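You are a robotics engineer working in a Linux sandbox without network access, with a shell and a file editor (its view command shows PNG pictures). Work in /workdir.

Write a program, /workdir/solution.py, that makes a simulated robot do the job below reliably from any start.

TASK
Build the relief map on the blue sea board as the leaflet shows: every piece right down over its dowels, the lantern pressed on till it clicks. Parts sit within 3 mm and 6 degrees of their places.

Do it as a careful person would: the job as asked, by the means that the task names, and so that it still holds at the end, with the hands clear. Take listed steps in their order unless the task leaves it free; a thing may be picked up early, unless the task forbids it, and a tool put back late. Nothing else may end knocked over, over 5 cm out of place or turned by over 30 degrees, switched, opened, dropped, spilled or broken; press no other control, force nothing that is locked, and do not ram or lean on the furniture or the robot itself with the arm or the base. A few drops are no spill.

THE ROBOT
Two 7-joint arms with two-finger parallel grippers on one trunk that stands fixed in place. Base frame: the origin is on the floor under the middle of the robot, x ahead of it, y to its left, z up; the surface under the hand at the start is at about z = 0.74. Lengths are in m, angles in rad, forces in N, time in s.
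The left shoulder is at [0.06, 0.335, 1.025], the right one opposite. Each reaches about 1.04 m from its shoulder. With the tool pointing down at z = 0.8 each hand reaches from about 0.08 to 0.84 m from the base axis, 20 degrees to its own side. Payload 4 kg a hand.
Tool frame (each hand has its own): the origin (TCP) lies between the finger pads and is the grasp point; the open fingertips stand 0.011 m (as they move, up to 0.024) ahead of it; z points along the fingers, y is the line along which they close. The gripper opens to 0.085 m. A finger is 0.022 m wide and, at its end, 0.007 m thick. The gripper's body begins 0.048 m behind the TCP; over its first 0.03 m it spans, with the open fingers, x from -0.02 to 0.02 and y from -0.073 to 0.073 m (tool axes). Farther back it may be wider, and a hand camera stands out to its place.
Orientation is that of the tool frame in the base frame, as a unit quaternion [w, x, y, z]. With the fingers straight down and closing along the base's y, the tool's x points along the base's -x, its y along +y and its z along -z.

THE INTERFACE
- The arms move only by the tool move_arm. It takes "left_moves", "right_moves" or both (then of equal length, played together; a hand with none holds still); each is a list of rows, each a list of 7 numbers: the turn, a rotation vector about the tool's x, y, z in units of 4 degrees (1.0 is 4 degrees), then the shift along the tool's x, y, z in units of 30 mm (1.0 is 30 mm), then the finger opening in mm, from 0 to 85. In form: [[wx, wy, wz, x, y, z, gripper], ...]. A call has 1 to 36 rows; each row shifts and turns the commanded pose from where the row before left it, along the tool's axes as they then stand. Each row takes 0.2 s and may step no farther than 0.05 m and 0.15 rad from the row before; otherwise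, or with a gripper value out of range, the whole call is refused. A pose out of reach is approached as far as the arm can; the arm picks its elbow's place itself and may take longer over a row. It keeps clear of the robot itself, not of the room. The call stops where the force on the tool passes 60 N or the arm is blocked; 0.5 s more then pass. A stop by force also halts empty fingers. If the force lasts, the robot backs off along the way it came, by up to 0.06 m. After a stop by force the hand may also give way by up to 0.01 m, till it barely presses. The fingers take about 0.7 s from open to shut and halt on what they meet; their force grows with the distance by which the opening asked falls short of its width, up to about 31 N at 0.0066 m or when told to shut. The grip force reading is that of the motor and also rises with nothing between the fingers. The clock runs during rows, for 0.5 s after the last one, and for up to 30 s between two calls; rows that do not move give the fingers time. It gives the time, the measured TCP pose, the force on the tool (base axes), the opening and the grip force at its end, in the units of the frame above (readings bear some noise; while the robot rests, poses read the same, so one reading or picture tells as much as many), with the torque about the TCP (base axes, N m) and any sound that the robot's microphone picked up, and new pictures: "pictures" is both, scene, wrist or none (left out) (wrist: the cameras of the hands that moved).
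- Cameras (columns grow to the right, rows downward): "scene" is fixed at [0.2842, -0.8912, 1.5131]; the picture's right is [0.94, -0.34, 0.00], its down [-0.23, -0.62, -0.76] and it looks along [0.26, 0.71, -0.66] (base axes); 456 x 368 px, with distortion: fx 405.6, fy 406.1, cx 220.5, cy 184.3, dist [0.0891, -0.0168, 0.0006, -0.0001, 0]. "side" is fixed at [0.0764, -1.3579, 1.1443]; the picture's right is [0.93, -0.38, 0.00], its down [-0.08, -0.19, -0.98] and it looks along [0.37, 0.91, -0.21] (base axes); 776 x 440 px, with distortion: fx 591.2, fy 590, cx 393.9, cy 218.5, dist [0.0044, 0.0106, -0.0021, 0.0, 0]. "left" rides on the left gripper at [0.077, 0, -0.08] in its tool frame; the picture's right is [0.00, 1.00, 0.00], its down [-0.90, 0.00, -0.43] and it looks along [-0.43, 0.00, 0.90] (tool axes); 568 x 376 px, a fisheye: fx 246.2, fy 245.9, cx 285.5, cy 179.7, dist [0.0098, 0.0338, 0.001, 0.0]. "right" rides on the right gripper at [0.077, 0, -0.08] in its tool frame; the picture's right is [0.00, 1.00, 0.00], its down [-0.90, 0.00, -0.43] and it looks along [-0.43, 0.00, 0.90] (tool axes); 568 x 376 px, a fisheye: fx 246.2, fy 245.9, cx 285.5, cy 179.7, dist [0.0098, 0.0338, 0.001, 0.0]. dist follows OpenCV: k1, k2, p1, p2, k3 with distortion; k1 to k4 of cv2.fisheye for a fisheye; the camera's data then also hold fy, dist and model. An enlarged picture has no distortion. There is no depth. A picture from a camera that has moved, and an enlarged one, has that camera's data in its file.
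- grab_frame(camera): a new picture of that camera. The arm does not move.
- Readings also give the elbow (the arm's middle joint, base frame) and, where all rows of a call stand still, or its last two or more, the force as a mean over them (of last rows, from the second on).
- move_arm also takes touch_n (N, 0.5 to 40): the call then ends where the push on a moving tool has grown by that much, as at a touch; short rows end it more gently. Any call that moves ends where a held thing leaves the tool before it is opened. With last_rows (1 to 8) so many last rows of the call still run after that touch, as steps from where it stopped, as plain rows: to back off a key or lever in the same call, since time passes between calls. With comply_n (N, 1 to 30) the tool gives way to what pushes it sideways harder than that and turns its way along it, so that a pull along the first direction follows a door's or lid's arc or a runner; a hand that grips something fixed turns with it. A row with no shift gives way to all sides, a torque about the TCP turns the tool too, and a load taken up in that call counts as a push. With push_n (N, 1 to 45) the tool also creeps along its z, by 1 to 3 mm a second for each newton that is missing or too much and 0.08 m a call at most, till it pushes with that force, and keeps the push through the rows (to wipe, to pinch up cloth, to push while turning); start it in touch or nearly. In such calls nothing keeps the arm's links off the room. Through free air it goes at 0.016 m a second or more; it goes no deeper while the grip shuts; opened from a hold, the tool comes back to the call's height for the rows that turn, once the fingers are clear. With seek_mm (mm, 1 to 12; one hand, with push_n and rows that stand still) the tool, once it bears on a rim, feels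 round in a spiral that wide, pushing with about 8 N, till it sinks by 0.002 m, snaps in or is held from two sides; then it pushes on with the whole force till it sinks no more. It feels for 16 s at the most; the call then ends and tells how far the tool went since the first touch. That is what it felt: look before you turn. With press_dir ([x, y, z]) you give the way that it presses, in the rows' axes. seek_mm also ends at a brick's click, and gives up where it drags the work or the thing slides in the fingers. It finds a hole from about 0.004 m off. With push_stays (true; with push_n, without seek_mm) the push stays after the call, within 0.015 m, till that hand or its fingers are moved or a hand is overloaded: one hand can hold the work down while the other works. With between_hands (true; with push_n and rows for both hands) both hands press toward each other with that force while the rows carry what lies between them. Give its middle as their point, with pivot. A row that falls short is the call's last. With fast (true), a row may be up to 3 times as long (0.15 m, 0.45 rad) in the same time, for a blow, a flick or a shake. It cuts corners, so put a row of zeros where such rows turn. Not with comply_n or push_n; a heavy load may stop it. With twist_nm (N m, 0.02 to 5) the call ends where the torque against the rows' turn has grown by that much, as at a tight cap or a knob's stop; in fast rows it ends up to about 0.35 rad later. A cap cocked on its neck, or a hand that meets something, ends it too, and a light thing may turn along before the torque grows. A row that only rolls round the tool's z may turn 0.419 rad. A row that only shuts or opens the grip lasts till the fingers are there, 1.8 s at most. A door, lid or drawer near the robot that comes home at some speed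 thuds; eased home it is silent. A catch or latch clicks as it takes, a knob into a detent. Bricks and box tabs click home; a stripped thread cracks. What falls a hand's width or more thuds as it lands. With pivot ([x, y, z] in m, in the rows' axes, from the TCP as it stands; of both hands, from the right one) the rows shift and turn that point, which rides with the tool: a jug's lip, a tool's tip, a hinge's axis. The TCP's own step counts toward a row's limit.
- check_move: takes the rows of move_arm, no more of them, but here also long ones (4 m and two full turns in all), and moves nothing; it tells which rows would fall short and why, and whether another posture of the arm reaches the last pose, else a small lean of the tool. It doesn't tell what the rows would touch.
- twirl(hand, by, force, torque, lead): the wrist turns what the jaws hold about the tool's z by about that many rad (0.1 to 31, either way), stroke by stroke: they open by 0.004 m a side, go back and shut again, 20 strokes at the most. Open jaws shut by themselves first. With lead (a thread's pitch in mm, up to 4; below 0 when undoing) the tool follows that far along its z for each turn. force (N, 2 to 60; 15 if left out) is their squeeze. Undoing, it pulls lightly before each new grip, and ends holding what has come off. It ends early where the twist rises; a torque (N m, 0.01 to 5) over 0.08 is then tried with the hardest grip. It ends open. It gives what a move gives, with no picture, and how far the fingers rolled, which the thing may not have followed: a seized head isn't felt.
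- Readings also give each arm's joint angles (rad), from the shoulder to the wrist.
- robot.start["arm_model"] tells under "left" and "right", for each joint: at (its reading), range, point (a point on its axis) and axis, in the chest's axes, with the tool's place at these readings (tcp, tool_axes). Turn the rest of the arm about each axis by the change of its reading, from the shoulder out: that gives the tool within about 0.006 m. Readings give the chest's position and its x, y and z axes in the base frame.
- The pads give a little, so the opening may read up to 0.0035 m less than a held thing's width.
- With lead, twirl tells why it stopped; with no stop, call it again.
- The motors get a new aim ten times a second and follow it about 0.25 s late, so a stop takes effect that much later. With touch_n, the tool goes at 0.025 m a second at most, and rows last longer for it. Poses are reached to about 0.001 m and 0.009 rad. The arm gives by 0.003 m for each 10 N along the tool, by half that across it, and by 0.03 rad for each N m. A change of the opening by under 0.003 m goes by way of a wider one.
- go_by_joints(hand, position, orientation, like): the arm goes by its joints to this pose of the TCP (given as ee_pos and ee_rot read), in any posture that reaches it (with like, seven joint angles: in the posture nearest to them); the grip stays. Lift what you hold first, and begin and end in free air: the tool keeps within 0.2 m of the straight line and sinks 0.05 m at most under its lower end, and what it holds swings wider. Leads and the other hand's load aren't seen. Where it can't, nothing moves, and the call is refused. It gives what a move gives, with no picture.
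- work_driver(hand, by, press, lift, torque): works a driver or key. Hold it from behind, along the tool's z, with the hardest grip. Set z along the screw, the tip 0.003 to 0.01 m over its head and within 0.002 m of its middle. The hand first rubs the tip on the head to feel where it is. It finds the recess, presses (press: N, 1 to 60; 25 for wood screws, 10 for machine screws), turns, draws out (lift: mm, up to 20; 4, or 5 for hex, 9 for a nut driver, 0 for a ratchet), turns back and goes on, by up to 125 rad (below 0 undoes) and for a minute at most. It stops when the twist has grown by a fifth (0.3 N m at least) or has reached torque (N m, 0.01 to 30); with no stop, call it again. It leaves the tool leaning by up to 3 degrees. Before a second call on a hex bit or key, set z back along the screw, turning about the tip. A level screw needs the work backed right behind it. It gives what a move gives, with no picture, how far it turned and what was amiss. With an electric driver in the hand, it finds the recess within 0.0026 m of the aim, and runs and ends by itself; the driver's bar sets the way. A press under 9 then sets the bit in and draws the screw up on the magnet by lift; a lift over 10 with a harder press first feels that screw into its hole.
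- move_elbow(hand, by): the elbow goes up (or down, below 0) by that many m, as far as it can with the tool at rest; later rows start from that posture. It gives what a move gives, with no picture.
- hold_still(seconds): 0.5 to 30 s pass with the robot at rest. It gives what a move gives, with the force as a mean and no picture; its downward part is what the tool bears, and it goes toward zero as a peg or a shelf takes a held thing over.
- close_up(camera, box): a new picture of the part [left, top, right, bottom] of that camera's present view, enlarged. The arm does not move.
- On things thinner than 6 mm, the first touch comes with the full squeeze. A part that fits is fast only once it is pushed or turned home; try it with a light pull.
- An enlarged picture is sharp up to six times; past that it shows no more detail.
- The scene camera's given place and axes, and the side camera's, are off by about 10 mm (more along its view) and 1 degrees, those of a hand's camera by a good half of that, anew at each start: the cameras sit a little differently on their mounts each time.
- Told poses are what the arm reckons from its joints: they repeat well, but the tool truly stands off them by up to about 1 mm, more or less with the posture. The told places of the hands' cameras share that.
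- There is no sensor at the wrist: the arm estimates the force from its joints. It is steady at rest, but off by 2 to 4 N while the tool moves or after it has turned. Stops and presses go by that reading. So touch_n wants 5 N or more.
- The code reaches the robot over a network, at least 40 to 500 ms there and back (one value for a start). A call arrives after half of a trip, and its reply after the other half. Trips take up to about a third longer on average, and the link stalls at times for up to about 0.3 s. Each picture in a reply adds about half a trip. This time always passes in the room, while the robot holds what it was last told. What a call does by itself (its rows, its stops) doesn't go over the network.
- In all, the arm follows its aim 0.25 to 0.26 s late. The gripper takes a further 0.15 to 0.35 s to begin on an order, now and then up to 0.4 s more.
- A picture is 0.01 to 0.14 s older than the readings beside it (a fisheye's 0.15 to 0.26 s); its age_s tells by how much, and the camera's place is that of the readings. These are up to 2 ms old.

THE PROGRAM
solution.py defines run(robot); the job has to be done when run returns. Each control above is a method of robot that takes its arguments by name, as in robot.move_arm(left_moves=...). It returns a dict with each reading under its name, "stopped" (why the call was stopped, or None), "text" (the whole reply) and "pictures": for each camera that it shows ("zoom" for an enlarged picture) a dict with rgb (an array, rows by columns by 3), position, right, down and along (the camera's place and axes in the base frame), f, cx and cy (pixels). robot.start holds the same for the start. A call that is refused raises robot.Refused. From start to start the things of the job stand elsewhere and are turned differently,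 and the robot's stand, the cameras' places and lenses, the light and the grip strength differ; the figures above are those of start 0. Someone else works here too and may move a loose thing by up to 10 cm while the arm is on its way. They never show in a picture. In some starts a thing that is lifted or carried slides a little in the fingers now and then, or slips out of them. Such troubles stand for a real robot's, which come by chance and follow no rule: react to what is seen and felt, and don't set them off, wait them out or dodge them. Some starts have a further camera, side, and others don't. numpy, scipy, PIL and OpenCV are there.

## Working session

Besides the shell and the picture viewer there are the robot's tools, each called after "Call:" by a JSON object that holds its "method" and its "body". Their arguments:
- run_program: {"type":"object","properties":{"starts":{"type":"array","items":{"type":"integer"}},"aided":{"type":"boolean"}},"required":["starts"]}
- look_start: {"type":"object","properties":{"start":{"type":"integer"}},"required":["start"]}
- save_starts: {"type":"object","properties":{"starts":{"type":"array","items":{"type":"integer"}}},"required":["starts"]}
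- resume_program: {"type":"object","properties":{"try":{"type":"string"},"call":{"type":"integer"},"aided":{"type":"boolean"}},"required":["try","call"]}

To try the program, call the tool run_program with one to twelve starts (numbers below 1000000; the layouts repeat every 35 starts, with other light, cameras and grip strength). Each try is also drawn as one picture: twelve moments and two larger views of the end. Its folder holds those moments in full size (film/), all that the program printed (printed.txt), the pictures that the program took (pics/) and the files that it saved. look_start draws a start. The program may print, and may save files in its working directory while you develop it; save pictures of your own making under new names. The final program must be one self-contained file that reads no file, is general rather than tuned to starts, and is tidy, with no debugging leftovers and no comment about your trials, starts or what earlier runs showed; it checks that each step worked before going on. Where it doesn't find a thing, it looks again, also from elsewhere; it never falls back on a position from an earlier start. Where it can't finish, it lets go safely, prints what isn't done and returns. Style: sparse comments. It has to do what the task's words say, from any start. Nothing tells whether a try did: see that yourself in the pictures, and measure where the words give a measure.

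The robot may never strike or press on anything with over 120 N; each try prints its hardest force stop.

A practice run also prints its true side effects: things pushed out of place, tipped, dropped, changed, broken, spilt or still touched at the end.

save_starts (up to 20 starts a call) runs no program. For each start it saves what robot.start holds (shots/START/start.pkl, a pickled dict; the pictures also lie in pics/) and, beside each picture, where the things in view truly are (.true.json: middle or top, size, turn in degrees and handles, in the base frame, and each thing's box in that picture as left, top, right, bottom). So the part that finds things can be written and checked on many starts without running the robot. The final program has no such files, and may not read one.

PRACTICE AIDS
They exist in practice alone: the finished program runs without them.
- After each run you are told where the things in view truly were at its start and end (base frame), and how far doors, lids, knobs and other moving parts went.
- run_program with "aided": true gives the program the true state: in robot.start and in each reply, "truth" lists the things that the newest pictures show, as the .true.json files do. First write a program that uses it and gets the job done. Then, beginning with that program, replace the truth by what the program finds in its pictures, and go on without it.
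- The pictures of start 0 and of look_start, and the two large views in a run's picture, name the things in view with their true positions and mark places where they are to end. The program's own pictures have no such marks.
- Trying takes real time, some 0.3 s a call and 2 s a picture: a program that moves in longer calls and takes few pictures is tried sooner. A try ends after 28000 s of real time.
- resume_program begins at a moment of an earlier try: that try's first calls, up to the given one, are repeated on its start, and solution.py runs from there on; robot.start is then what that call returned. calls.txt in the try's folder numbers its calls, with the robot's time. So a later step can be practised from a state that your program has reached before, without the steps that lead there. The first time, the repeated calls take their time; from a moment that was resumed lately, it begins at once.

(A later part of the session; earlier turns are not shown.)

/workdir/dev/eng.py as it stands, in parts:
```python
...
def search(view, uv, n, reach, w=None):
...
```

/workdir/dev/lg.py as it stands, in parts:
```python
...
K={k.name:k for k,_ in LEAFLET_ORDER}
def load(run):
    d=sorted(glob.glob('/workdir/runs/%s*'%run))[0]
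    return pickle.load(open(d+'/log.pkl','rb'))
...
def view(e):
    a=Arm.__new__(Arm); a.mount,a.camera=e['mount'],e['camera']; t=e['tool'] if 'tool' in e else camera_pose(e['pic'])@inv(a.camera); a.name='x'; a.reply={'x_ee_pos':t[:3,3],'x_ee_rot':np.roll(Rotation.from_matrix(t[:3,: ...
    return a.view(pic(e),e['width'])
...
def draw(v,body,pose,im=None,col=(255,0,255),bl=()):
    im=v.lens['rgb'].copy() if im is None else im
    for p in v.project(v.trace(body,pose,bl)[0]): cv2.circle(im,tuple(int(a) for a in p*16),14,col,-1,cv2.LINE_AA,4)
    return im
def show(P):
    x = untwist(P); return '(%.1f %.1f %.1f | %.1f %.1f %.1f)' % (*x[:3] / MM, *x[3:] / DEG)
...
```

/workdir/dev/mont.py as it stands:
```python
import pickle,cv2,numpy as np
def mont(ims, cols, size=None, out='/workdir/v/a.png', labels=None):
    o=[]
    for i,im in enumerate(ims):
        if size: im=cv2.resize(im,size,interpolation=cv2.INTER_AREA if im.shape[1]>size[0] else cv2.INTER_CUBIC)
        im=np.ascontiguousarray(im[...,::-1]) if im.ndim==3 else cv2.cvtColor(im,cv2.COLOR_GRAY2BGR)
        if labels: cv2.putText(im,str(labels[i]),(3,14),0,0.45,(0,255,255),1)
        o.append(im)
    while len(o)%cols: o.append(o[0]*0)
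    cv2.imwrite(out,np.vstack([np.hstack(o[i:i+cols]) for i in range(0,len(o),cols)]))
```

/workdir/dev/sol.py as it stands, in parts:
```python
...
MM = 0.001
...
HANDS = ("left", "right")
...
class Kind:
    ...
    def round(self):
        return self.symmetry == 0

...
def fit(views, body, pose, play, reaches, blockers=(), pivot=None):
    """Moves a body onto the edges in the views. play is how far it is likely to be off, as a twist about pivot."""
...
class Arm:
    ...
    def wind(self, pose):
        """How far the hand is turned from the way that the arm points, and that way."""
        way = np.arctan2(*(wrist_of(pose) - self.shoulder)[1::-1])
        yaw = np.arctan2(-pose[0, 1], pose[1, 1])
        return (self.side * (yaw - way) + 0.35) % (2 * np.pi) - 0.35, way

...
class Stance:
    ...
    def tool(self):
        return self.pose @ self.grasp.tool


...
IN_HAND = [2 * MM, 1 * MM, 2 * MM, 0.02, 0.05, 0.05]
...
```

Call:
{"method": "run_program", "body": {"starts": [0,2,9,18,1,10]}}

```text
start 0: the program ran to its end; ended at 751 s after 277 calls; force stops 0; side effects: none; picture: runs/012_start0/film.png
truly, at the start (base frame, m): long beach layer middle [0.644, 0.208, 0.746], turned 177.0 degrees; middle beach layer middle [0.585, 0.438, 0.746], turned 63.0 degrees; short beach layer middle [0.373, -0.355, 0.746], turned 88.0 degrees; long grass layer middle [0.795, 0.468, 0.746], turned 179.0 degrees; short grass layer middle [0.641, -0.338, 0.746], turned -136.0 degrees; rock layer middle [0.864, -0.283, 0.746], turned 156.0 degrees; long hill layer middle [0.727, 0.314, 0.746], turned -14.0 degrees; short hill layer middle [0.681, -0.536, 0.746], turned 134.0 degrees; snow layer middle [0.446, 0.334, 0.746], turned 121.0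 degrees; model tree middle [0.746, -0.34, 0.762], turned -118.0 degrees; model tree middle [0.436, -0.136, 0.762], turned -172.0 degrees; model tree middle [0.536, -0.257, 0.762], turned 169.0 degrees; model tree middle [0.492, -0.399, 0.762], turned -3.0 degrees; castle tower middle [0.754, -0.416, 0.761], turned -34.0 degrees; model lighthouse middle [0.37, -0.136, 0.768], turned 30.0 degrees; model bridge middle [0.69, -0.235, 0.751], turned -31.0 degrees
truly, at the end (base frame, m): long beach layer middle [0.678, -0.033, 0.766], turned -90.0 degrees; middle beach layer middle [0.593, 0.039, 0.766], turned -90.0 degrees; short beach layer middle [0.593, -0.103, 0.766], turned -90.0 degrees; long grass layer middle [0.679, -0.031, 0.778], turned -90.0 degrees; short grass layer middle [0.593, 0.025, 0.778], turned -90.0 degrees; rock layer middle [0.593, -0.084, 0.778], turned -90.0 degrees; long hill layer middle [0.679, -0.04, 0.79], turned -90.0 degrees; short hill layer middle [0.594, 0.025, 0.79], turned -90.0 degrees; snow layer middle [0.68, -0.039, 0.802], turned -90.0 degrees; model tree middle [0.679, 0.032, 0.806], turned -91.0 degrees; model tree middle [0.679, 0.069, 0.794], turned -148.0 degrees; model tree middle [0.593, 0.084, 0.794], turned 180.0 degrees; model tree middle [0.593, 0.011, 0.818], turned 38.0 degrees; castle tower middle [0.679, -0.056, 0.829], turned -4.0 degrees; model lighthouse middle [0.593, -0.094, 0.812], turned 46.0 degrees; model bridge middle [0.636, -0.136, 0.783], turned 180.0 degrees
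[37] SETBACK the short beach is not where it was
[197] SETBACK not seated
[277] END
real 1193 s, cpu 27 s, 190 calls, 84 views

start 2: the program ran to its end; ended at 705 s after 284 calls; force stops 0; side effects: none; picture: runs/012_start2/film.png
truly, at the start (base frame, m): long beach layer middle [0.44, 0.31, 0.746], turned -70.0 degrees; middle beach layer middle [0.648, 0.386, 0.746], turned 2.0 degrees; short beach layer middle [0.614, -0.199, 0.746], turned 179.0 degrees; long grass layer middle [0.663, 0.511, 0.746], turned 170.0 degrees; short grass layer middle [0.437, -0.039, 0.746], turned -127.0 degrees; rock layer middle [0.625, -0.374, 0.746], turned -91.0 degrees; long hill layer middle [0.923, 0.38, 0.746], turned -130.0 degrees; short hill layer middle [0.706, -0.365, 0.746], turned 127.0 degrees; snow layer middle [0.657, 0.221, 0.746], turned -15.0 degrees; model tree middle [0.455, -0.3, 0.762], turned 82.0 degrees; model tree middle [0.515, -0.357, 0.762], turned -43.0 degrees; model tree middle [0.517, -0.219, 0.762], turned -176.0 degrees; model tree middle [0.684, -0.46, 0.762], turned 35.0 degrees; castle tower middle [0.71, -0.243, 0.761], turned 140.0 degrees; model lighthouse middle [0.836, -0.456, 0.768], turned -50.0 degrees; model bridge middle [0.803, -0.311, 0.751], turned -71.0 degrees
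truly, at the end (base frame, m): long beach layer middle [0.729, 0.018, 0.766], turned -90.0 degrees; middle beach layer middle [0.644, 0.09, 0.766], turned -90.0 degrees; short beach layer middle [0.643, -0.052, 0.766], turned -90.0 degrees; long grass layer middle [0.73, 0.019, 0.778], turned -90.0 degrees; short grass layer middle [0.643, 0.076, 0.778], turned -90.0 degrees; rock layer middle [0.643, -0.034, 0.778], turned -90.0 degrees; long hill layer middle [0.729, 0.01, 0.79], turned -90.0 degrees; short hill layer middle [0.643, 0.075, 0.79], turned -90.0 degrees; snow layer middle [0.73, 0.01, 0.802], turned -90.0 degrees; model tree middle [0.73, 0.081, 0.806], turned 102.0 degrees; model tree middle [0.643, 0.06, 0.818], turned 5.0 degrees; model tree middle [0.73, 0.12, 0.794], turned -147.0 degrees; model tree middle [0.643, 0.134, 0.794], turned 95.0 degrees; castle tower middle [0.729, -0.007, 0.829], turned 154.0 degrees; model lighthouse middle [0.643, -0.045, 0.812], turned -20.0 degrees; model bridge middle [0.686, -0.086, 0.783], turned 1.0 degrees
[67] SETBACK the long beach slipped out
[138] SETBACK the long hill is not where it was
[186] SETBACK the grip missed the snow
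[284] END
real 1087 s, cpu 26 s, 194 calls, 89 views

start 9: the program crashed; ended at 51 s after 28 calls; force stops 0; side effects: none; picture: runs/012_start9/film.png
truly, at the start (base frame, m): long beach layer middle [0.618, 0.218, 0.746], turned -178.0 degrees; middle beach layer middle [0.59, 0.484, 0.746], turned 69.0 degrees; short beach layer middle [0.537, -0.288, 0.746], turned -169.0 degrees; long grass layer middle [0.581, 0.351, 0.746], turned -1.0 degrees; short grass layer middle [0.661, -0.407, 0.746], turned -7.0 degrees; rock layer middle [0.837, -0.248, 0.746], turned 115.0 degrees; long hill layer middle [0.847, 0.483, 0.746], turned 136.0 degrees; short hill layer middle [0.732, -0.513, 0.746], turned 86.0 degrees; snow layer middle [0.374, 0.085, 0.746], turned 16.0 degrees; model tree middle [0.692, -0.292, 0.762], turned -62.0 degrees; model tree middle [0.899, -0.235, 0.762], turned 157.0 degrees; model tree middle [0.389, -0.437, 0.762], turned 63.0 degrees; model tree middle [0.766, -0.4, 0.762], turned -147.0 degrees; castle tower middle [0.337, -0.124, 0.761], turned 93.0 degrees; model lighthouse middle [0.765, -0.173, 0.768], turned 67.0 degrees; model bridge middle [0.662, -0.21, 0.751], turned -165.0 degrees
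truly, at the end (base frame, m): long beach layer middle [0.618, 0.218, 0.746], turned -178.0 degrees; middle beach layer middle [0.59, 0.484, 0.746], turned 69.0 degrees; short beach layer middle [0.537, -0.288, 0.746], turned -169.0 degrees; long grass layer middle [0.581, 0.351, 0.746], turned -1.0 degrees; short grass layer middle [0.661, -0.407, 0.746], turned -7.0 degrees; rock layer middle [0.837, -0.248, 0.746], turned 115.0 degrees; long hill layer middle [0.847, 0.483, 0.746], turned 136.0 degrees; short hill layer middle [0.732, -0.513, 0.746], turned 86.0 degrees; snow layer middle [0.374, 0.085, 0.746], turned 16.0 degrees; model tree middle [0.692, -0.292, 0.762], turned -62.0 degrees; model tree middle [0.899, -0.235, 0.762], turned 157.0 degrees; model tree middle [0.389, -0.437, 0.762], turned 63.0 degrees; model tree middle [0.766, -0.4, 0.762], turned -147.0 degrees; castle tower middle [0.337, -0.124, 0.761], turned 93.0 degrees; model lighthouse middle [0.765, -0.173, 0.768], turned 67.0 degrees; model bridge middle [0.662, -0.21, 0.751], turned -165.0 degrees
[23] SETBACK looking from elsewhere: stopped on the way: fell short
[24] SETBACK looking from elsewhere: stopped on the way: fell short
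[25] SETBACK looking from elsewhere: stopped on the way: fell short
[26] SETBACK looking from elsewhere: stopped on the way: fell short
[27] SETBACK looking from elsewhere: stopped on the way: fell short
[28] SETBACK looking from elsewhere: stopped on the way: fell short
real 77 s, cpu 8 s, 16 calls, 12 views
Traceback (most recent call last):
  File "solution.py", line 1417, in run
    job.find_board(); job.survey()
                      ~~~~~~~~~~^^
  File "solution.py", line 1189, in survey
    _, view = self.look_at(self.bench.board[:3, 3], 0.27, [arm], 0.17, wind=wind, lean=lean * DEG)
              ~~~~~~~~~~~~^^^^^^^^^^^^^^^^^^^^^^^^^^^^^^^^^^^^^^^^^^^^^^^^^^^^^^^^^^^^^^^^^^^^^^^^
  File "solution.py", line 1170, in look_at
    raise Setback("no viewpoint")
<run_path>.Setback: no viewpoint

start 18: the program ran to its end; ended at 602 s after 236 calls; force stops 0; side effects: none; picture: runs/012_start18/film.png
truly, at the start (base frame, m): long beach layer middle [0.623, 0.401, 0.746], turned 178.0 degrees; middle beach layer middle [0.705, 0.642, 0.746], turned 71.0 degrees; short beach layer middle [0.593, -0.097, 0.746], turned -115.0 degrees; long grass layer middle [0.441, 0.532, 0.746], turned -162.0 degrees; short grass layer middle [0.465, -0.079, 0.746], turned -87.0 degrees; rock layer middle [0.715, -0.105, 0.746], turned 152.0 degrees; long hill layer middle [0.828, 0.509, 0.746], turned 114.0 degrees; short hill layer middle [0.806, -0.185, 0.746], turned 82.0 degrees; snow layer middle [0.592, 0.616, 0.746], turned 2.0 degrees; model tree middle [0.425, -0.329, 0.762], turned 117.0 degrees; model tree middle [0.552, -0.258, 0.762], turned 133.0 degrees; model tree middle [0.653, -0.373, 0.762], turned 157.0 degrees; model tree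 middle [0.581, -0.352, 0.762], turned 62.0 degrees; castle tower middle [0.63, -0.289, 0.761], turned -65.0 degrees; model lighthouse middle [0.761, -0.282, 0.768], turned -49.0 degrees; model bridge middle [0.901, -0.15, 0.751], turned -86.0 degrees
truly, at the end (base frame, m): long beach layer middle [0.679, 0.168, 0.766], turned -90.0 degrees; middle beach layer middle [0.593, 0.24, 0.766], turned -90.0 degrees; short beach layer middle [0.593, 0.098, 0.766], turned -90.0 degrees; long grass layer middle [0.679, 0.17, 0.778], turned -90.0 degrees; short grass layer middle [0.593, 0.225, 0.778], turned -90.0 degrees; rock layer middle [0.593, 0.116, 0.778], turned -89.0 degrees; long hill layer middle [0.678, 0.16, 0.79], turned -90.0 degrees; short hill layer middle [0.593, 0.225, 0.79], turned -90.0 degrees; snow layer middle [0.68, 0.161, 0.802], turned -90.0 degrees; model tree middle [0.425, -0.329, 0.762], turned 117.0 degrees; model tree middle [0.552, -0.258, 0.762], turned 133.0 degrees; model tree middle [0.653, -0.373, 0.762], turned 157.0 degrees; model tree middle [0.581, -0.352, 0.762], turned 62.0 degrees; castle tower middle [0.63, -0.289, 0.761], turned -65.0 degrees; model lighthouse middle [0.761, -0.282, 0.768], turned -49.0 degrees; model bridge middle [0.707, -0.207, 0.75], turned -81.0 degrees
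[61] SETBACK the long beach slipped out
[236] SETBACK the bridge is not to be seen
real 807 s, cpu 22 s, 157 calls, 78 views

start 1: the program ran to its end; ended at 706 s after 252 calls; force stops 0; side effects: none; picture: runs/012_start1/film.png
truly, at the start (base frame, m): long beach layer middle [0.628, 0.379, 0.746], turned -178.0 degrees; middle beach layer middle [0.47, 0.564, 0.746], turned 89.0 degrees; short beach layer middle [0.41, 0.18, 0.746], turned 49.0 degrees; long grass layer middle [0.632, 0.499, 0.746], turned -9.0 degrees; short grass layer middle [0.551, -0.129, 0.746], turned -83.0 degrees; rock layer middle [0.574, -0.22, 0.746], turned 150.0 degrees; long hill layer middle [0.857, 0.537, 0.746], turned -137.0 degrees; short hill layer middle [0.391, 0.067, 0.746], turned -163.0 degrees; snow layer middle [0.379, 0.296, 0.746], turned -146.0 degrees; model tree middle [0.69, -0.255, 0.762], turned 47.0 degrees; model tree middle [0.492, -0.1, 0.762], turned -37.0 degrees; model tree middle [0.856, -0.255, 0.762], turned -117.0 degrees; model tree middle [0.708, -0.028, 0.762], turned -25.0 degrees; castle tower middle [0.689, -0.333, 0.761], turned -38.0 degrees; model lighthouse middle [0.637, -0.218, 0.768], turned 92.0 degrees; model bridge middle [0.824, -0.075, 0.751], turned -176.0 degrees
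truly, at the end (base frame, m): long beach layer middle [0.679, 0.167, 0.766], turned -90.0 degrees; middle beach layer middle [0.593, 0.239, 0.766], turned -90.0 degrees; short beach layer middle [0.594, 0.098, 0.766], turned -90.0 degrees; long grass layer middle [0.679, 0.17, 0.778], turned -90.0 degrees; short grass layer middle [0.592, 0.226, 0.778], turned -90.0 degrees; rock layer middle [0.593, 0.116, 0.778], turned -90.0 degrees; long hill layer middle [0.679, 0.16, 0.79], turned -90.0 degrees; short hill layer middle [0.593, 0.225, 0.79], turned -90.0 degrees; snow layer middle [0.679, 0.16, 0.802], turned -90.0 degrees; model tree middle [0.594, 0.211, 0.818], turned 90.0 degrees; model tree middle [0.68, 0.27, 0.794], turned 6.0 degrees; model tree middle [0.593, 0.284, 0.794], turned -71.0 degrees; model tree middle [0.679, 0.232, 0.806], turned -38.0 degrees; castle tower middle [0.679, 0.144, 0.829], turned -23.0 degrees; model lighthouse middle [0.593, 0.106, 0.812], turned 122.0 degrees; model bridge middle [0.636, 0.064, 0.783], turned 180.0 degrees
[52] SETBACK the middle beach has been moved
[92] SETBACK not seated
[252] END
real 1089 s, cpu 24 s, 166 calls, 82 views

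start 10: the program crashed; ended at 14 s after 9 calls; force stops 0; side effects: none; picture: runs/012_start10/film.png
truly, at the start (base frame, m): long beach layer middle [0.627, 0.385, 0.746], turned 180.0 degrees; middle beach layer middle [0.312, 0.367, 0.746], turned 143.0 degrees; short beach layer middle [0.411, 0.076, 0.746], turned -73.0 degrees; long grass layer middle [0.87, 0.437, 0.746], turned 146.0 degrees; short grass layer middle [0.486, -0.358, 0.746], turned -69.0 degrees; rock layer middle [0.698, -0.287, 0.746], turned -162.0 degrees; long hill layer middle [0.633, 0.53, 0.746], turned -29.0 degrees; short hill layer middle [0.654, -0.067, 0.746], turned 171.0 degrees; snow layer middle [0.558, 0.646, 0.746], turned 57.0 degrees; model tree middle [0.773, -0.268, 0.762], turned 148.0 degrees; model tree middle [0.602, -0.206, 0.762], turned 98.0 degrees; model tree middle [0.471, -0.046, 0.762], turned 126.0 degrees; model tree middle [0.666, -0.145, 0.762], turned 26.0 degrees; castle tower middle [0.358, -0.104, 0.761], turned -33.0 degrees; model lighthouse middle [0.874, -0.218, 0.768], turned -20.0 degrees; model bridge middle [0.511, -0.151, 0.751], turned -80.0 degrees
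truly, at the end (base frame, m): long beach layer middle [0.627, 0.385, 0.746], turned 180.0 degrees; middle beach layer middle [0.312, 0.367, 0.746], turned 143.0 degrees; short beach layer middle [0.411, 0.076, 0.746], turned -73.0 degrees; long grass layer middle [0.87, 0.437, 0.746], turned 146.0 degrees; short grass layer middle [0.486, -0.358, 0.746], turned -69.0 degrees; rock layer middle [0.698, -0.287, 0.746], turned -162.0 degrees; long hill layer middle [0.633, 0.53, 0.746], turned -29.0 degrees; short hill layer middle [0.654, -0.067, 0.746], turned 171.0 degrees; snow layer middle [0.558, 0.646, 0.746], turned 57.0 degrees; model tree middle [0.773, -0.268, 0.762], turned 148.0 degrees; model tree middle [0.602, -0.206, 0.762], turned 98.0 degrees; model tree middle [0.471, -0.046, 0.762], turned 126.0 degrees; model tree middle [0.666, -0.145, 0.762], turned 26.0 degrees; castle tower middle [0.358, -0.104, 0.761], turned -33.0 degrees; model lighthouse middle [0.874, -0.218, 0.768], turned -20.0 degrees; model bridge middle [0.511, -0.151, 0.751], turned -80.0 degrees
[4] SETBACK looking from elsewhere: stopped on the way: fell short
[5] SETBACK looking from elsewhere: stopped on the way: fell short
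[6] SETBACK looking from elsewhere: stopped on the way: fell short
[7] SETBACK looking from elsewhere: stopped on the way: fell short
[8] SETBACK looking from elsewhere: stopped on the way: fell short
[9] SETBACK looking from elsewhere: stopped on the way: fell short
real 18 s, cpu 1 s, 8 calls, 1 views
Traceback (most recent call last):
  File "solution.py", line 1417, in run
    job.find_board(); job.survey()
                      ~~~~~~~~~~^^
  File "solution.py", line 1189, in survey
    _, view = self.look_at(self.bench.board[:3, 3], 0.27, [arm], 0.17, wind=wind, lean=lean * DEG)
              ~~~~~~~~~~~~^^^^^^^^^^^^^^^^^^^^^^^^^^^^^^^^^^^^^^^^^^^^^^^^^^^^^^^^^^^^^^^^^^^^^^^^
  File "solution.py", line 1170, in look_at
    raise Setback("no viewpoint")
<run_path>.Setback: no viewpoint
```

```bash
cd /workdir/runs; for d in 012_*; do echo "## $d"; grep -E "drag|DROP|riddle|missing|leaflet|put down" $d/notes.txt | cut -c1-130; done
```

```text
## 012_start0
[11] leaflet (-11.2 178.5 -23.5 | 0.0 -0.0 -1.5) 0.7930232558139535 430
[14] riddle white [0.79 0.02 0.75] 40 []
[15] riddle white [0.8  0.17 0.75] 22 []
[16] riddle shade [0.94 0.28 0.75] 295 ['middle beach', 'long beach', 'long grass', 'long hill', 'snow']
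[35] missing []
[77] drag [-0.04 -0.04  0.  ] (0.3 0.8 0.6 | -0.3 -0.1 -0.2) [0.8 0.1 1.6]
[78] dragged None [-0.04 -0.04 -0.  ] [1.  0.5 7.6]
[82] drag result False [-38.64 -37.93  -0.48] (19.8 50.4 -0.5 | 0.0 -0.0 0.0)
[118] put down [0.58 0.37 0.74] (0.1 -0.8 -1.0 | 0.0 0.0 0.1)
## 012_start1
[11] leaflet (5.0 174.0 -18.2 | 0.0 0.1 3.6) 0.7176470588235294 425
[14] riddle sand [0.47 0.61 0.75] 51 []
[15] riddle shade [0.99 0.51 0.75] 384 ['long beach', 'long grass', 'long hill']
[16] riddle shade [0.87 0.39 0.75] 111 ['long beach', 'long hill']
[32] riddle shade [ 0.9  -0.21  0.75] 453 ['rock', 'short grass', 'boat', 'bridge', 'lighthouse', 'tree', 'tree', 'tree', 'tree', 
[33] riddle shade [0.66 0.01 0.75] 148 ['short grass', 'bridge', 'tree', 'tree']
[34] riddle shade [ 0.69 -0.34  0.75] 40 ['boat', 'tree', 'tower']
[38] missing []
## 012_start10
## 012_start18
[11] leaflet (7.7 165.8 -21.8 | 0.1 0.1 2.0) 0.7534883720930232 430
[14] riddle shade [1.   0.45 0.75] 284 ['middle beach', 'long beach', 'long hill']
[15] riddle shade [0.87 0.39 0.75] 123 ['long hill']
[16] riddle shade [0.99 0.68 0.75] 60 ['long hill']
[35] missing []
[61] DROP t: 152.9
[112] put down [ 0.49 -0.3   0.74] (0.1 0.0 -0.1 | 0.1 0.1 0.0)
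[130] drag [-0.09 -0.04  0.  ] (0.3 -0.3 1.6 | -0.0 0.2 -0.3) [-1.   0.6  2.5]
[131] dragged None [-0.09 -0.04  0.  ] [2.6 2.9 8.2]
[135] drag result False [-90.6  -36.41  -0.95] (3.9 97.6 -0.9 | 0.1 -0.0 -0.9)
[172] drag [-0.09 -0.04  0.  ] (-0.1 0.4 0.8 | 0.0 0.4 -0.0) [ 0.5 -0.6  4. ]
[173] dragged fell short [-0.09 -0.04 -0.01] [ 1.   0.1 -0.2]
[177] drag result False [-74.22 -29.48  -0.23] (-24.1 76.1 -0.2 | -0.0 0.0 8.9)
[182] drag [-0.1  0.   0. ] (-0.1 0.1 1.4 | 0.0 -0.1 0.2) [ 0.6 -0.2  2.2]
[183] dragged fell short [-0.1  -0.   -0.01] [ 2.  -1.2  4.1]
[187] drag result False [-48.69  -0.78  -0.71] (10.2 47.6 -0.7 | 0.0 -0.0 -3.8)
[192] drag [-0.09 -0.04  0.  ] (-0.1 0.0 1.6 | -0.2 0.0 0.0) [1.1 0.3 2.2]
[193] dragged fell short [-0.09 -0.04 -0.01] [ 0.   0.6 -0.7]
[198] riddle red [ 0.71 -0.21  0.75] 112 ['lighthouse', 'tower', 'tree', 'lantern']
[209] riddle red [ 0.71 -0.2   0.75] 113 ['lighthouse', 'tower', 'tree', 'lantern']
[212] riddle red [ 0.71 -0.18  0.75] 63 ['lantern']
[215] drag result True [-92.39 -38.27   0.  ] (-23.0 97.3 -0.0 | -0.0 0.0 -0.0)
[219] riddle red [ 0.71 -0.21  0.75] 112 ['lighthouse', 'tower', 'tree', 'lantern']
[230] riddle red [ 0.71 -0.2   0.75] 113 ['lighthouse', 'tower', 'tree', 'lantern']
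[233] riddle red [ 0.71 -0.18  0.75] 70 ['lantern']
## 012_start2
[11] leaflet (-55.6 169.3 -23.3 | 0.0 -0.0 1.5) 0.7563805104408353 431
[14] riddle white [0.84 0.08 0.75] 52 []
[15] riddle shade [0.96 0.3  0.75] 182 ['middle beach', 'long hill']
[18] riddle shade [0.25 0.38 0.75] 226 ['long beach']
[19] riddle shade [0.25 0.23 0.75] 66 []
[22] riddle sand [ 0.57 -0.2   0.75] 39 ['short grass', 'tree']
[23] riddle shade [0.25 0.18 0.75] 240 ['long beach', 'short grass']
[35] riddle shade [ 1.   -0.2   0.75] 258 ['short hill', 'bridge', 'lantern', 'tower']
[39] missing []
[67] DROP t: 161.9
[145] drag [-0.1  0.   0. ] (-1.2 0.5 2.6 | 0.0 0.2 0.3) [-1.3  0.6 -1.3]
[146] dragged None [-0.1  0.  -0. ] [1.8 0.3 7.4]
[150] drag result False [-98.74   0.97  -0.86] (62.7 -76.3 -0.9 | 0.0 0.0 0.1)
[156] put down [0.51 0.36 0.74] (-0.7 0.3 0.1 | 0.1 0.2 -0.2)
## 012_start9
[11] leaflet (-13.4 189.9 -23.0 | -0.0 -0.0 -1.4) 0.6993006993006993 429
[14] riddle green [0.58 0.35 0.75] 164 ['middle beach', 'long beach', 'long grass']
[15] riddle white [0.81 0.2  0.75] 30 []
[16] riddle shade [0.98 0.33 0.75] 324 ['middle beach', 'long beach', 'long hill']
[21] riddle shade [ 0.54 -0.25  0.75] 26 ['short beach', 'boat']
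```

```bash
cd /workdir/dev; python - <<'E'
from lg import *
for run in ('012_start9','012_start10'):
  L=load(run); print(run)
  for c in L['calls'][-8:-3]:
    print(' ',c['arm'],c['n'],c['r'],c['goal'][:3,3],c['goal'][:3,2],show(inv(c['goal'])@c['pose']),[l for l in c['text'].split('\n') if c['arm']+'_joint' in l or c['arm']+'_wrist' in l or c['arm']+'_elbow' in l],c['text'].split('\n')[19:])
E
cd ../runs; grep -A8 "== lantern" 012_start0/notes.txt 012_start1/notes.txt 012_start2/notes.txt | cut -d/ -f2- | cut -c10-330
```

```text
012_start9
  left 12 None [0.36 0.1  1.07] [ 0.16 -0.07 -0.98] (-0.3 -0.3 -0.1 | -0.0 0.1 0.2) ['left_wrist_force: [1.5, 1.7, -9.4]', 'left_joint angles: [0.735, 0.044, 0.061, 1.759, 0.049, 1.169, -0.291]', 'left_elbow: [0.078, 0.3208, 1.4451]'] ["left joints allow a turn about the tool's z of: [3.316, -2.793]", 'chest position: [0.0, 0.0001, 1.0248]', 'chest axes: [[1.0, 0.0, 0.0], [0.0, 1.0, 0.0], [0.0, 0.0, 1.0]]']
  left 19 None [0.36 0.56 1.01] [ 0.  0. -1.] (-0.4 0.9 -0.2 | -0.2 0.2 -0.1) ['left_wrist_force: [-0.4, 0.4, -9.1]', 'left_joint angles: [-0.038, 0.244, 0.782, 1.765, -0.183, 1.213, 2.409]', 'left_elbow: [0.166, 0.3409, 1.4319]'] ["left joints allow a turn about the tool's z of: [0.698, -6.283]", 'chest position: [0.0, 0.0001, 1.0248]', 'chest axes: [[1.0, 0.0, 0.0], [0.0, 1.0, 0.0], [0.0, 0.0, 1.0]]']
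  right 21 fell short [0.6  0.01 0.93] [ 0.  0. -1.] (71.0 -70.4 -74.6 | 0.1 0.1 18.4) ['right_wrist_force: [0.1, -0.5, 0.3]', 'right_joint angles: [3.063, -1.028, 1.611, 1.093, 1.063, 1.782, 2.157]', 'right_elbow: [0.4171, -0.3461, 1.2479]'] ['chest position: [0.0, 0.0001, 1.0248]', 'chest axes: [[1.0, 0.0, 0.0], [0.0, 1.0, 0.0], [0.0, 0.0, 1.0]]']
  right 10 fell short [0.6  0.01 0.95] [ 0.24  0.1  -0.97] (46.8 -70.2 -75.3 | 2.3 14.4 17.8) ['right_wrist_force: [-0.6, 0.5, -0.7]', 'right_joint angles: [3.063, -1.051, 1.566, 1.093, 1.107, 1.801, 2.15]', 'right_elbow: [0.422, -0.3469, 1.2391]'] ['chest position: [0.0, 0.0001, 1.0248]', 'chest axes: [[1.0, 0.0, 0.0], [0.0, 1.0, 0.0], [0.0, 0.0, 1.0]]']
  right 9 fell short [0.64 0.01 0.95] [ 0.  0. -1.] (38.6 -106.8 -62.1 | -0.7 -0.6 -26.1) ['right_wrist_force: [-1.7, 1.1, -0.9]', 'right_joint angles: [3.058, -1.03, 1.606, 1.096, 1.072, 1.766, 2.147]', 'right_elbow: [0.4166, -0.348, 1.247]'] ['chest position: [0.0, 0.0001, 1.0248]', 'chest axes: [[1.0, 0.0, 0.0], [0.0, 1.0, 0.0], [0.0, 0.0, 1.0]]']
012_start10
  right 18 None [ 0.36 -0.56  1.01] [ 0.  0. -1.] (-0.1 -0.1 0.2 | 0.0 0.0 0.1) ['right_wrist_force: [-2.0, 3.2, -0.6]', 'right_joint angles: [-0.19, 0.22, 0.579, 1.763, -0.129, 1.197, 2.344]', 'right_elbow: [0.152, -0.3541, 1.4351]'] ["right joints allow a turn about the tool's z of: [6.283, -0.698]", 'chest position: [-0.0, -0.0002, 1.0248]', 'chest axes: [[1.0, 0.0, 0.0], [0.0, 1.0, 0.0], [0.0, 0.0, 1.0]]']
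  left 11 None [0.64 0.16 0.95] [ 0.  0. -1.] (-0.4 -0.2 -0.3 | 0.0 0.0 0.1) ['left_wrist_force: [-1.1, -1.1, -1.2]', 'left_joint angles: [0.668, 0.899, 0.962, 1.044, -0.698, 1.497, -3.019]', 'left_elbow: [0.326, 0.1309, 1.2831]'] ["left joints allow a turn about the tool's z of: [6.283, -0.175]", 'chest position: [-0.0, -0.0002, 1.0248]', 'chest axes: [[1.0, 0.0, 0.0], [0.0, 1.0, 0.0], [0.0, 0.0, 1.0]]']
  left 17 fell short [0.61 0.22 0.94] [-0.   -0.17 -0.98] (39.4 -10.7 -0.5 | -7.3 -6.8 68.5) ['left_wrist_force: [0.0, -0.6, -0.3]', 'left_joint angles: [0.749, 1.286, 1.89, 1.129, -1.433, 2.014, -3.056]', 'left_elbow: [0.3661, 0.064, 1.137]'] ['chest position: [-0.0, -0.0002, 1.0248]', 'chest axes: [[1.0, -0.0001, 0.0], [0.0001, 1.0, -0.0001], [0.0, 0.0001, 1.0]]']
  left 17 fell short [0.58 0.22 0.94] [ 0.07 -0.16 -0.98] (44.9 -18.6 0.1 | -9.5 -5.8 90.4) ['left_wrist_force: [0.0, -0.8, 0.6]', 'left_joint angles: [0.742, 1.306, 1.929, 1.129, -1.468, 2.042, -3.063]', 'left_elbow: [0.37, 0.065, 1.13]'] ['chest position: [-0.0, -0.0002, 1.0248]', 'chest axes: [[1.0, 0.0, 0.0], [0.0, 1.0, 0.0], [0.0, 0.0, 1.0]]']
  left 13 fell short [0.61 0.19 0.95] [ 0.  0. -1.] (6.0 -9.9 0.3 | -1.1 2.2 68.3) ['left_wrist_force: [-0.9, -1.1, -0.9]', 'left_joint angles: [0.742, 1.306, 1.929, 1.133, -1.466, 2.042, -3.06]', 'left_elbow: [0.37, 0.065, 1.13]'] ['chest position: [-0.0, -0.0002, 1.0248]', 'chest axes: [[1.0, 0.0, 0.0], [0.0, 1.0, 0.0], [0.0, 0.0, 1.0]]']
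:[264] == lantern
-[264] plan 0.0 direct
-[266] take right lean 20 moved (0.5 0.9 0.2 | -0.0 0.0 -0.0)
-[268] width 18.8 of 19.0 (-0.0 -0.3 -0.5 | 0.1 -0.3 0.1) [1.7 0.1 0.5] None
-[270]   hold 0.93 44 (0.2 -0.4 1.7 | 0.9 -0.8 -0.4) board 0.95 115 (-0.1 -0.3 0.3 | 0.0 -0.0 -0.1)
-[270]   lighthouse 0.91 45 [ -0.27  -0.27 -49.99]
-[271]   off (0.6 -0.5 12.3 | 0.6 -0.9 0.0) down None (0.5 -0.4 1.6 | 0.3 -0.1 -0.0) [-1.  -0.5  4.6]
-[271] ['heard: snap']
-[272] ['chest position: [-0.0005, -0.0001, 1.0248]', 'chest axes: [[1.0, 0.0, 0.0005], [0.0, 1.0, 0.0], [-0.0005, 0.0, 1.0]]'] ['stopped', 'text', 't', 'left_ee_pos', 'left_ee_rot', 'left_wrist_force', 'left_mean force', 'left_torque', 'left_grip_width', 'left_grip_force', 'left_joint angles', 'left_elbow', 'right_ee_p

:[239] == lantern
-[239] plan 0.8 direct
-[241] take right lean 40 moved (0.2 -0.6 -0.1 | -0.0 0.0 -0.0)
-[243] width 18.7 of 19.0 (-0.1 0.4 -0.3 | 0.1 0.3 -0.2) [-1.1  0.3  1. ] None
-[245]   hold 1.00 27 (0.2 -1.0 1.0 | -1.1 0.5 0.2) board 1.00 18 (-0.0 0.1 -0.0 | 0.0 0.0 0.0)
-[245]   lighthouse 1.00 2 [  0.62  -0.31 -50.01]
-[246]   off (0.9 -0.9 12.3 | -1.0 0.7 0.0) down None (0.1 0.0 1.0 | 0.0 -0.2 -0.0) [-0.3 -1.2  3.7]
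-[246] ['heard: snap']
-[247] ['chest position: [-0.0005, -0.0002, 1.0248]', 'chest axes: [[1.0, 0.0, 0.0004], [0.0, 1.0, 0.0001], [-0.0004, -0.0001, 1.0]]'] ['stopped', 'text', 't', 'left_ee_pos', 'left_ee_rot', 'left_wrist_force', 'left_mean force', 'left_torque', 'left_grip_width', 'left_grip_force', 'left_joint angles', 'left_elbow', 'rig

:[271] == lantern
-[271] plan 0.2 direct
-[273] take right lean 30 moved (-0.9 -0.5 -0.1 | -0.0 -0.0 0.0)
-[275] width 18.7 of 19.0 (0.7 0.5 -0.9 | -0.1 0.1 -0.1) [0.  1.  0.9] None
-[277]   hold 0.90 42 (0.1 -0.6 -0.1 | 0.2 1.4 -1.3) board 1.00 58 (0.2 -0.0 0.1 | 0.0 -0.0 -0.1)
-[277]   lighthouse 0.86 22 [  0.28  -0.03 -50.  ]
-[278]   off (-1.4 -0.4 11.5 | 0.6 1.5 -0.0) down None (0.1 -0.4 -0.5 | -0.2 0.1 0.5) [-2.  -0.3  2.9]
-[278] ['heard: snap']
-[279] ['chest position: [-0.0003, 0.0001, 1.025]', 'chest axes: [[1.0, 0.0, 0.0005], [0.0, 1.0, 0.0], [-0.0005, 0.0, 1.0]]'] ['stopped', 'text', 't', 'left_ee_pos', 'left_ee_rot', 'left_wrist_force', 'left_mean force', 'left_torque', 'left_grip_width', 'left_grip_force', 'left_joint angles', 'left_elbow', 'right_ee_pos
```

```bash
cd /workdir/runs; grep -B12 -A1 "not seated" 012_start0/notes.txt 012_start1/notes.txt | cut -d/ -f2- | cut -c10-150; grep -B3 -A26 DROP 012_start2/notes.txt | grep -vE "chest|elbow|torque|right_" | cut -c1-170
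```

```text
-[178] take right lean 10 moved (0.0 0.6 0.6 | 0.0 -0.0 0.1)
-[180] width 20.0 of 20.0 (0.8 0.2 0.3 | 0.0 0.0 -0.0) [-0.8 -0.1  1.1] None
-[183]   hold 0.95 60 (-1.0 0.2 2.0 | -0.0 1.2 0.1) board 0.90 31 (0.1 -0.2 -0.0 | 0.0 0.0 0.1)
-[184]   off (-1.4 1.2 17.2 | -0.2 1.4 -0.4) down None (-0.1 -0.1 3.2 | 0.3 0.4 0.2) [-2.1 -0.1  6.7]
-[186]   hold 0.92 60 (0.4 0.1 -1.0 | 0.3 -0.0 -0.3) board 1.00 32 (0.1 -0.0 0.2 | 0.0 -0.0 0.0)
-[187]   off (0.1 -0.1 2.2 | 0.7 0.3 -0.1) down None (0.1 0.3 2.0 | 0.1 0.0 0.3) [-0.7  1.   6.9]
-[189]   hold 0.93 60 (-0.4 -0.1 1.0 | -0.1 1.3 0.1) board 1.00 32 (0.1 -0.0 0.1 | 0.0 -0.0 0.0)
-[190]   off (-0.3 -0.1 3.1 | -0.1 1.3 0.3) down None (-0.1 -0.1 2.7 | -0.0 0.2 -0.2) [-0.7  0.7  7.8]
-[192]   hold 0.95 60 (-0.2 -0.0 0.2 | 0.2 1.1 0.1) board 1.00 33 (-0.1 0.1 0.1 | 0.0 -0.0 0.0)
-[193]   off (-0.4 -0.3 2.9 | 0.2 1.4 -0.1) down stopped in row 13  (-0.5 -0.5 2.8 | -0.0 0.3 -0.2) [-0.7  0.5  1.1]
-[195]   hold 0.98 60 (0.2 0.0 -0.4 | -0.1 0.8 0.1) board 1.00 33 (0.0 -0.2 0.1 | 0.0 -0.0 0.0)
-[196]   off (-0.1 -0.3 5.4 | -0.1 1.1 -0.0) down None (0.1 0.2 2.0 | 0.0 0.3 -0.1) [ 0.6 -1.   6.6]
:[197] SETBACK not seated
-[200]   set 0.86 87 (0.1 0.2 1.9 | 0.1 0.4 -0.2) board 0.92 38 (0.1 -0.2 0.1 | 0.0 -0.0 0.0)

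-[74] take left lean 20 moved (-0.5 0.3 0.3 | 0.0 -0.0 0.4)
-[76] width 34.7 of 34.9 (-0.6 0.0 0.1 | -0.1 -0.0 0.1) [ 0.5  0.7 -0.4] None
-[78]   hold 0.82 74 (-1.2 0.3 2.7 | 0.5 1.9 0.4) board 0.97 30 (0.8 0.5 0.2 | -0.0 -0.0 -0.1)
-[79]   off (-1.6 -0.5 30.4 | 0.7 1.9 0.6) down stopped in row 17  (0.1 1.0 24.7 | -0.1 0.1 0.2) [-0.6  1.5  0.7]
-[81]   hold 0.81 74 (-0.3 0.1 0.6 | -0.0 0.5 -0.2) board 0.93 27 (0.4 0.7 0.1 | -0.0 -0.0 -0.1)
-[82]   off (0.4 0.8 28.6 | -0.1 0.6 0.1) down stopped in row 10  (-0.4 0.1 25.2 | -0.2 0.2 -0.5) [1.  1.  1.4]
-[84]   hold 0.95 73 (1.0 -0.0 -1.6 | -0.0 -1.5 0.2) board 1.00 26 (0.5 0.8 -0.0 | 0.0 -0.0 -0.1)
-[85]   off (0.7 -0.5 26.9 | -0.4 -1.3 -0.2) down None (-0.3 -0.2 2.6 | 0.6 0.1 0.3) [-0.4  2.9  5.6]
-[87]   hold 0.81 74 (-1.2 0.1 2.2 | 0.2 2.3 -0.4) board 0.95 43 (0.5 0.6 0.2 | -0.0 -0.0 -0.1)
-[88]   off (-1.4 -0.2 4.5 | 0.7 2.2 -0.2) down stopped in row 18  (-1.2 -0.0 3.7 | 0.1 0.5 0.0) [ 1.5  0.7 -0.5]
-[90]   hold 0.70 81 (-1.0 -0.0 1.7 | 0.1 3.3 0.3) board 0.98 49 (0.5 0.9 0.3 | -0.0 -0.1 -0.1)
-[91]   off (-2.3 -0.3 8.7 | 0.1 3.8 0.3) down stopped in row 28  (-2.5 -0.1 5.6 | 0.2 0.2 -0.0) [-0.3  3.5 -0.3]
:[92] SETBACK not seated
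-[95]   set 1.00 94 (-0.4 -0.3 1.4 | 0.1 -0.0 -0.1) board 0.98 45 (0.5 0.7 0.2 | -0.0 -0.0 -0.1)
[61] plan 0.4 direct
[64] take right lean 30 moved (-3.5 -1.1 2.1 | 0.1 0.1 0.7)
[66] width 53.7 of 53.8 (-0.2 0.5 -1.4 | 0.3 0.1 -0.2) [-0.3  0.4  4.6] None
[67] DROP t: 161.9
left_ee_pos: [0.3594, 0.5584, 1.0129]
left_ee_rot: [-0.001, 0.718, -0.697, -0.001]
left_wrist_force: [-0.8, -0.1, 0.4]
left_grip_width: 0.0645
left_grip_force: 0.0
left_joint angles: [-0.19, 0.209, 0.569, 1.761, -0.119, 1.203, 2.332]
right joints allow a turn about the tool's z of: [4.538, -2.269]
heard: thud
stopped in row 11 (right hand): the held thing left the tool; the commanded pose is now the measured one [[-0.17  0.98 -0.09  0.55]
 [ 0.85  0.2   0.49  0.19]
 [ 0.5   0.   -0.86  0.89]
 [ 0.    0.    0.    1.  ]]
[67] SETBACK the long beach slipped out
[69] plan 0.3 direct
```

```bash
cd /workdir/dev; cat > j1.py <<'E'
from lg import *
import re
class R: pass
for i in range(0,35):
    S=pickle.load(open('../shots/%d/start.pkl'%i,'rb')); R.start=S
    l,r=np.array(S['left_joint angles']),np.array(S['right_joint angles'])
    if i<14: print(i,l,r,np.round(S['left_ee_pos'],2),np.round(S['right_ee_pos'],2))
def J(c): return np.array(eval(re.search(c['arm']+r'_joint angles: (\[.*\])',c['text']).group(1)))
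L=load('012_start9')
for c in L['calls']:
    if c['arm']=='right': print(c['n'],J(c)); 
for run in ('012_start0','012_start1','012_start2','012_start18'):
    L=load(run); A={h:Arm(R,h) for h in HANDS}
    for h in HANDS:
        D=np.array([np.r_[J(c),A[h].side*J(c)[6]+A[h].wind(c['pose'])[0]] for c in L['calls'] if c['arm']==h]); print(run[4:],h[0],D.min(0),D.max(0))
E
python j1.py | cut -c1-190
```

```text
0 [ 0.    0.58 -0.7   1.28  0.36  1.41  2.47] [-0.87  0.58 -1.53  1.53  0.58  1.58  2.49] [0.53 0.14 1.02] [ 0.44 -0.31  1.08]
1 [-0.79  0.57 -1.38  1.64  0.56  1.41  2.49] [-0.32  0.57 -0.98  1.47  0.48  1.36  2.45] [0.45 0.3  1.03] [ 0.5  -0.21  1.01]
2 [ 0.2   0.35 -0.46  1.35  0.15  1.47  2.49] [-0.67  0.61 -1.4   1.51  0.6   1.52  2.42] [0.45 0.11 1.08] [ 0.47 -0.27  1.05]
3 [-0.21  0.49 -0.74  1.49  0.34  1.29  2.58] [-0.42  0.58 -1.05  1.56  0.51  1.31  2.44] [0.5  0.21 1.  ] [ 0.49 -0.23  0.99]
4 [ 0.03  0.41 -0.73  1.41  0.27  1.43  2.39] [-0.29  0.52 -0.9   1.44  0.4   1.38  2.52] [0.45 0.12 1.06] [ 0.5  -0.21  1.03]
5 [-0.73  0.48 -1.23  1.6   0.46  1.39  2.59] [-0.15  0.57 -0.79  1.44  0.41  1.3   2.47] [0.46 0.3  1.04] [ 0.51 -0.18  0.99]
6 [-0.01  0.28 -0.58  1.49  0.15  1.42  2.57] [-0.4   0.57 -1.09  1.44  0.5   1.44  2.45] [0.43 0.16 1.07] [ 0.5  -0.22  1.03]
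7 [ 0.12  0.32 -0.51  1.38  0.15  1.48  2.52] [-0.71  0.69 -1.47  1.61  0.69  1.47  2.33] [0.44 0.13 1.09] [ 0.47 -0.28  1.02]
8 [-0.84  0.69 -1.68  1.52  0.69  1.68  2.36] [-0.1   0.55 -0.77  1.31  0.37  1.43  2.5 ] [0.45 0.31 1.08] [ 0.52 -0.16  1.04]
9 [ 0.33  0.39 -0.36  1.26  0.13  1.51  2.47] [ 1.99 -0.65  1.31  1.65  0.63  1.67  2.46] [0.45 0.08 1.09] [ 0.41 -0.35  1.09]
10 [ 0.53  0.56  1.04  1.5  -0.49  1.36 -2.59] [ 0.64  0.29 -0.13  1.5   0.04  1.36  2.37] [0.53 0.38 1.  ] [ 0.37 -0.04  1.05]
11 [ 0.36  0.4  -0.34  1.24  0.13  1.52  2.46] [-0.78  0.58 -1.29  1.52  0.56  1.46  2.61] [0.45 0.08 1.09] [ 0.48 -0.33  1.04]
12 [-0.12  0.34 -0.42  1.54  0.14  1.29  2.82] [-0.34  0.52 -0.98  1.39  0.43  1.45  2.51] [0.48 0.25 1.03] [ 0.5  -0.22  1.05]
13 [ 0.    0.32 -0.62  1.5   0.18  1.38  2.52] [-0.56  0.59 -1.29  1.46  0.57  1.51  2.43] [0.43 0.15 1.06] [ 0.48 -0.25  1.05]
17 [ 1.48 -0.56  1.67  1.77  0.57  1.35  1.61]
21 [ 3.06 -1.03  1.61  1.09  1.06  1.78  2.16]
10 [ 3.06 -1.05  1.57  1.09  1.11  1.8   2.15]
9 [ 3.06 -1.03  1.61  1.1   1.07  1.77  2.15]
8 [ 3.06 -1.03  1.6   1.1   1.07  1.77  2.15]
10 [ 3.06 -1.02  1.63  1.1   1.05  1.75  2.15]
12 [ 3.06 -1.04  1.59  1.09  1.08  1.77  2.14]
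start0 l [-0.23 -0.04 -0.67  0.67 -1.37  0.6  -1.67  2.91] [1.44 1.46 1.7  1.89 0.54 1.59 2.74 4.26]
start0 r [-1.5  -0.01 -1.21  0.62 -0.65  0.52 -2.34 -2.26] [1.11 1.31 1.08 2.18 0.93 1.69 2.56 7.87]
start1 l [-1.17 -0.03 -1.05  0.69 -0.85  0.53 -2.01  2.73] [1.11 1.37 1.3  1.95 0.82 1.61 2.9  3.75]
start1 r [-1.57  0.01 -1.79  0.6   0.07  0.4  -1.45 -2.08] [0.78 1.39 0.21 1.79 0.95 1.65 2.47 5.75]
start2 l [-0.34 -0.04 -0.37  0.41 -1.04  0.44 -1.76  3.04] [0.92 1.32 1.07 1.9  0.32 1.72 2.55 3.93]
start2 r [-1.47 -0.02 -1.13  0.45 -0.08  0.42 -2.11 -2.41] [0.86 1.32 0.58 1.89 1.03 1.61 2.57 7.33]
start18 l [-1.1  -0.1  -0.81  0.66 -0.86  0.51 -1.61  2.81] [1.04 1.24 1.08 1.93 0.62 1.61 2.53 3.76]
start18 r [-0.91 -0.   -0.59  0.48 -0.29  0.37 -0.85 -2.29] [0.88 1.35 0.48 1.81 0.66 1.77 2.6  4.96]
```

```bash
cd /workdir/dev; python - <<'E'
from lg import *
ims=[];lab=[]
for run,ns in (('012_start1',(78,84,90)),('012_start0',(183,)),('012_start2',(64,69)),('012_start18',(198,)),('012_start1',(245,))):
  L=load(run)
  for e in L['views']:
    if e['n'] in ns:
        v=view(e); im=v.lens['rgb']
        if e['load']:
            k=K[e['load']]; m=fit([v],k.body,v.tool@e['held'],IN_HAND,np.array([4,2,1,.6])*MM,pivot=v.tool); im=draw(v,k.body,m.pose)
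        ims.append(im); lab.append(run[4:]+' %d'%e['n'])
mont(ims,4,(390,390),labels=lab)
E
grep -B3 DROP ../runs/012_start18/notes.txt | cut -c1-120; grep -A5 "held thing left" ../runs/012_start18/notes.txt | cut -c1-130
```

```text
[56] plan 0.1 direct
[58] take left lean 10 moved (1.0 -0.9 0.9 | 0.0 0.0 0.4)
[60] width 54.7 of 54.0 (0.3 -0.4 -0.1 | -0.1 0.1 0.2) [1.1 0.8 0.2] None
[61] DROP t: 152.9
stopped in row 8 (left hand): the held thing left the tool; the commanded pose is now the measured one [[ 0.97  0.17  0.18  0.63]
 [ 0.17 -0.99  0.03  0.37]
 [ 0.18  0.01 -0.98  0.89]
 [ 0.    0.    0.    1.  ]]
[61] SETBACK the long beach slipped out
[63] plan 0.1 direct
```

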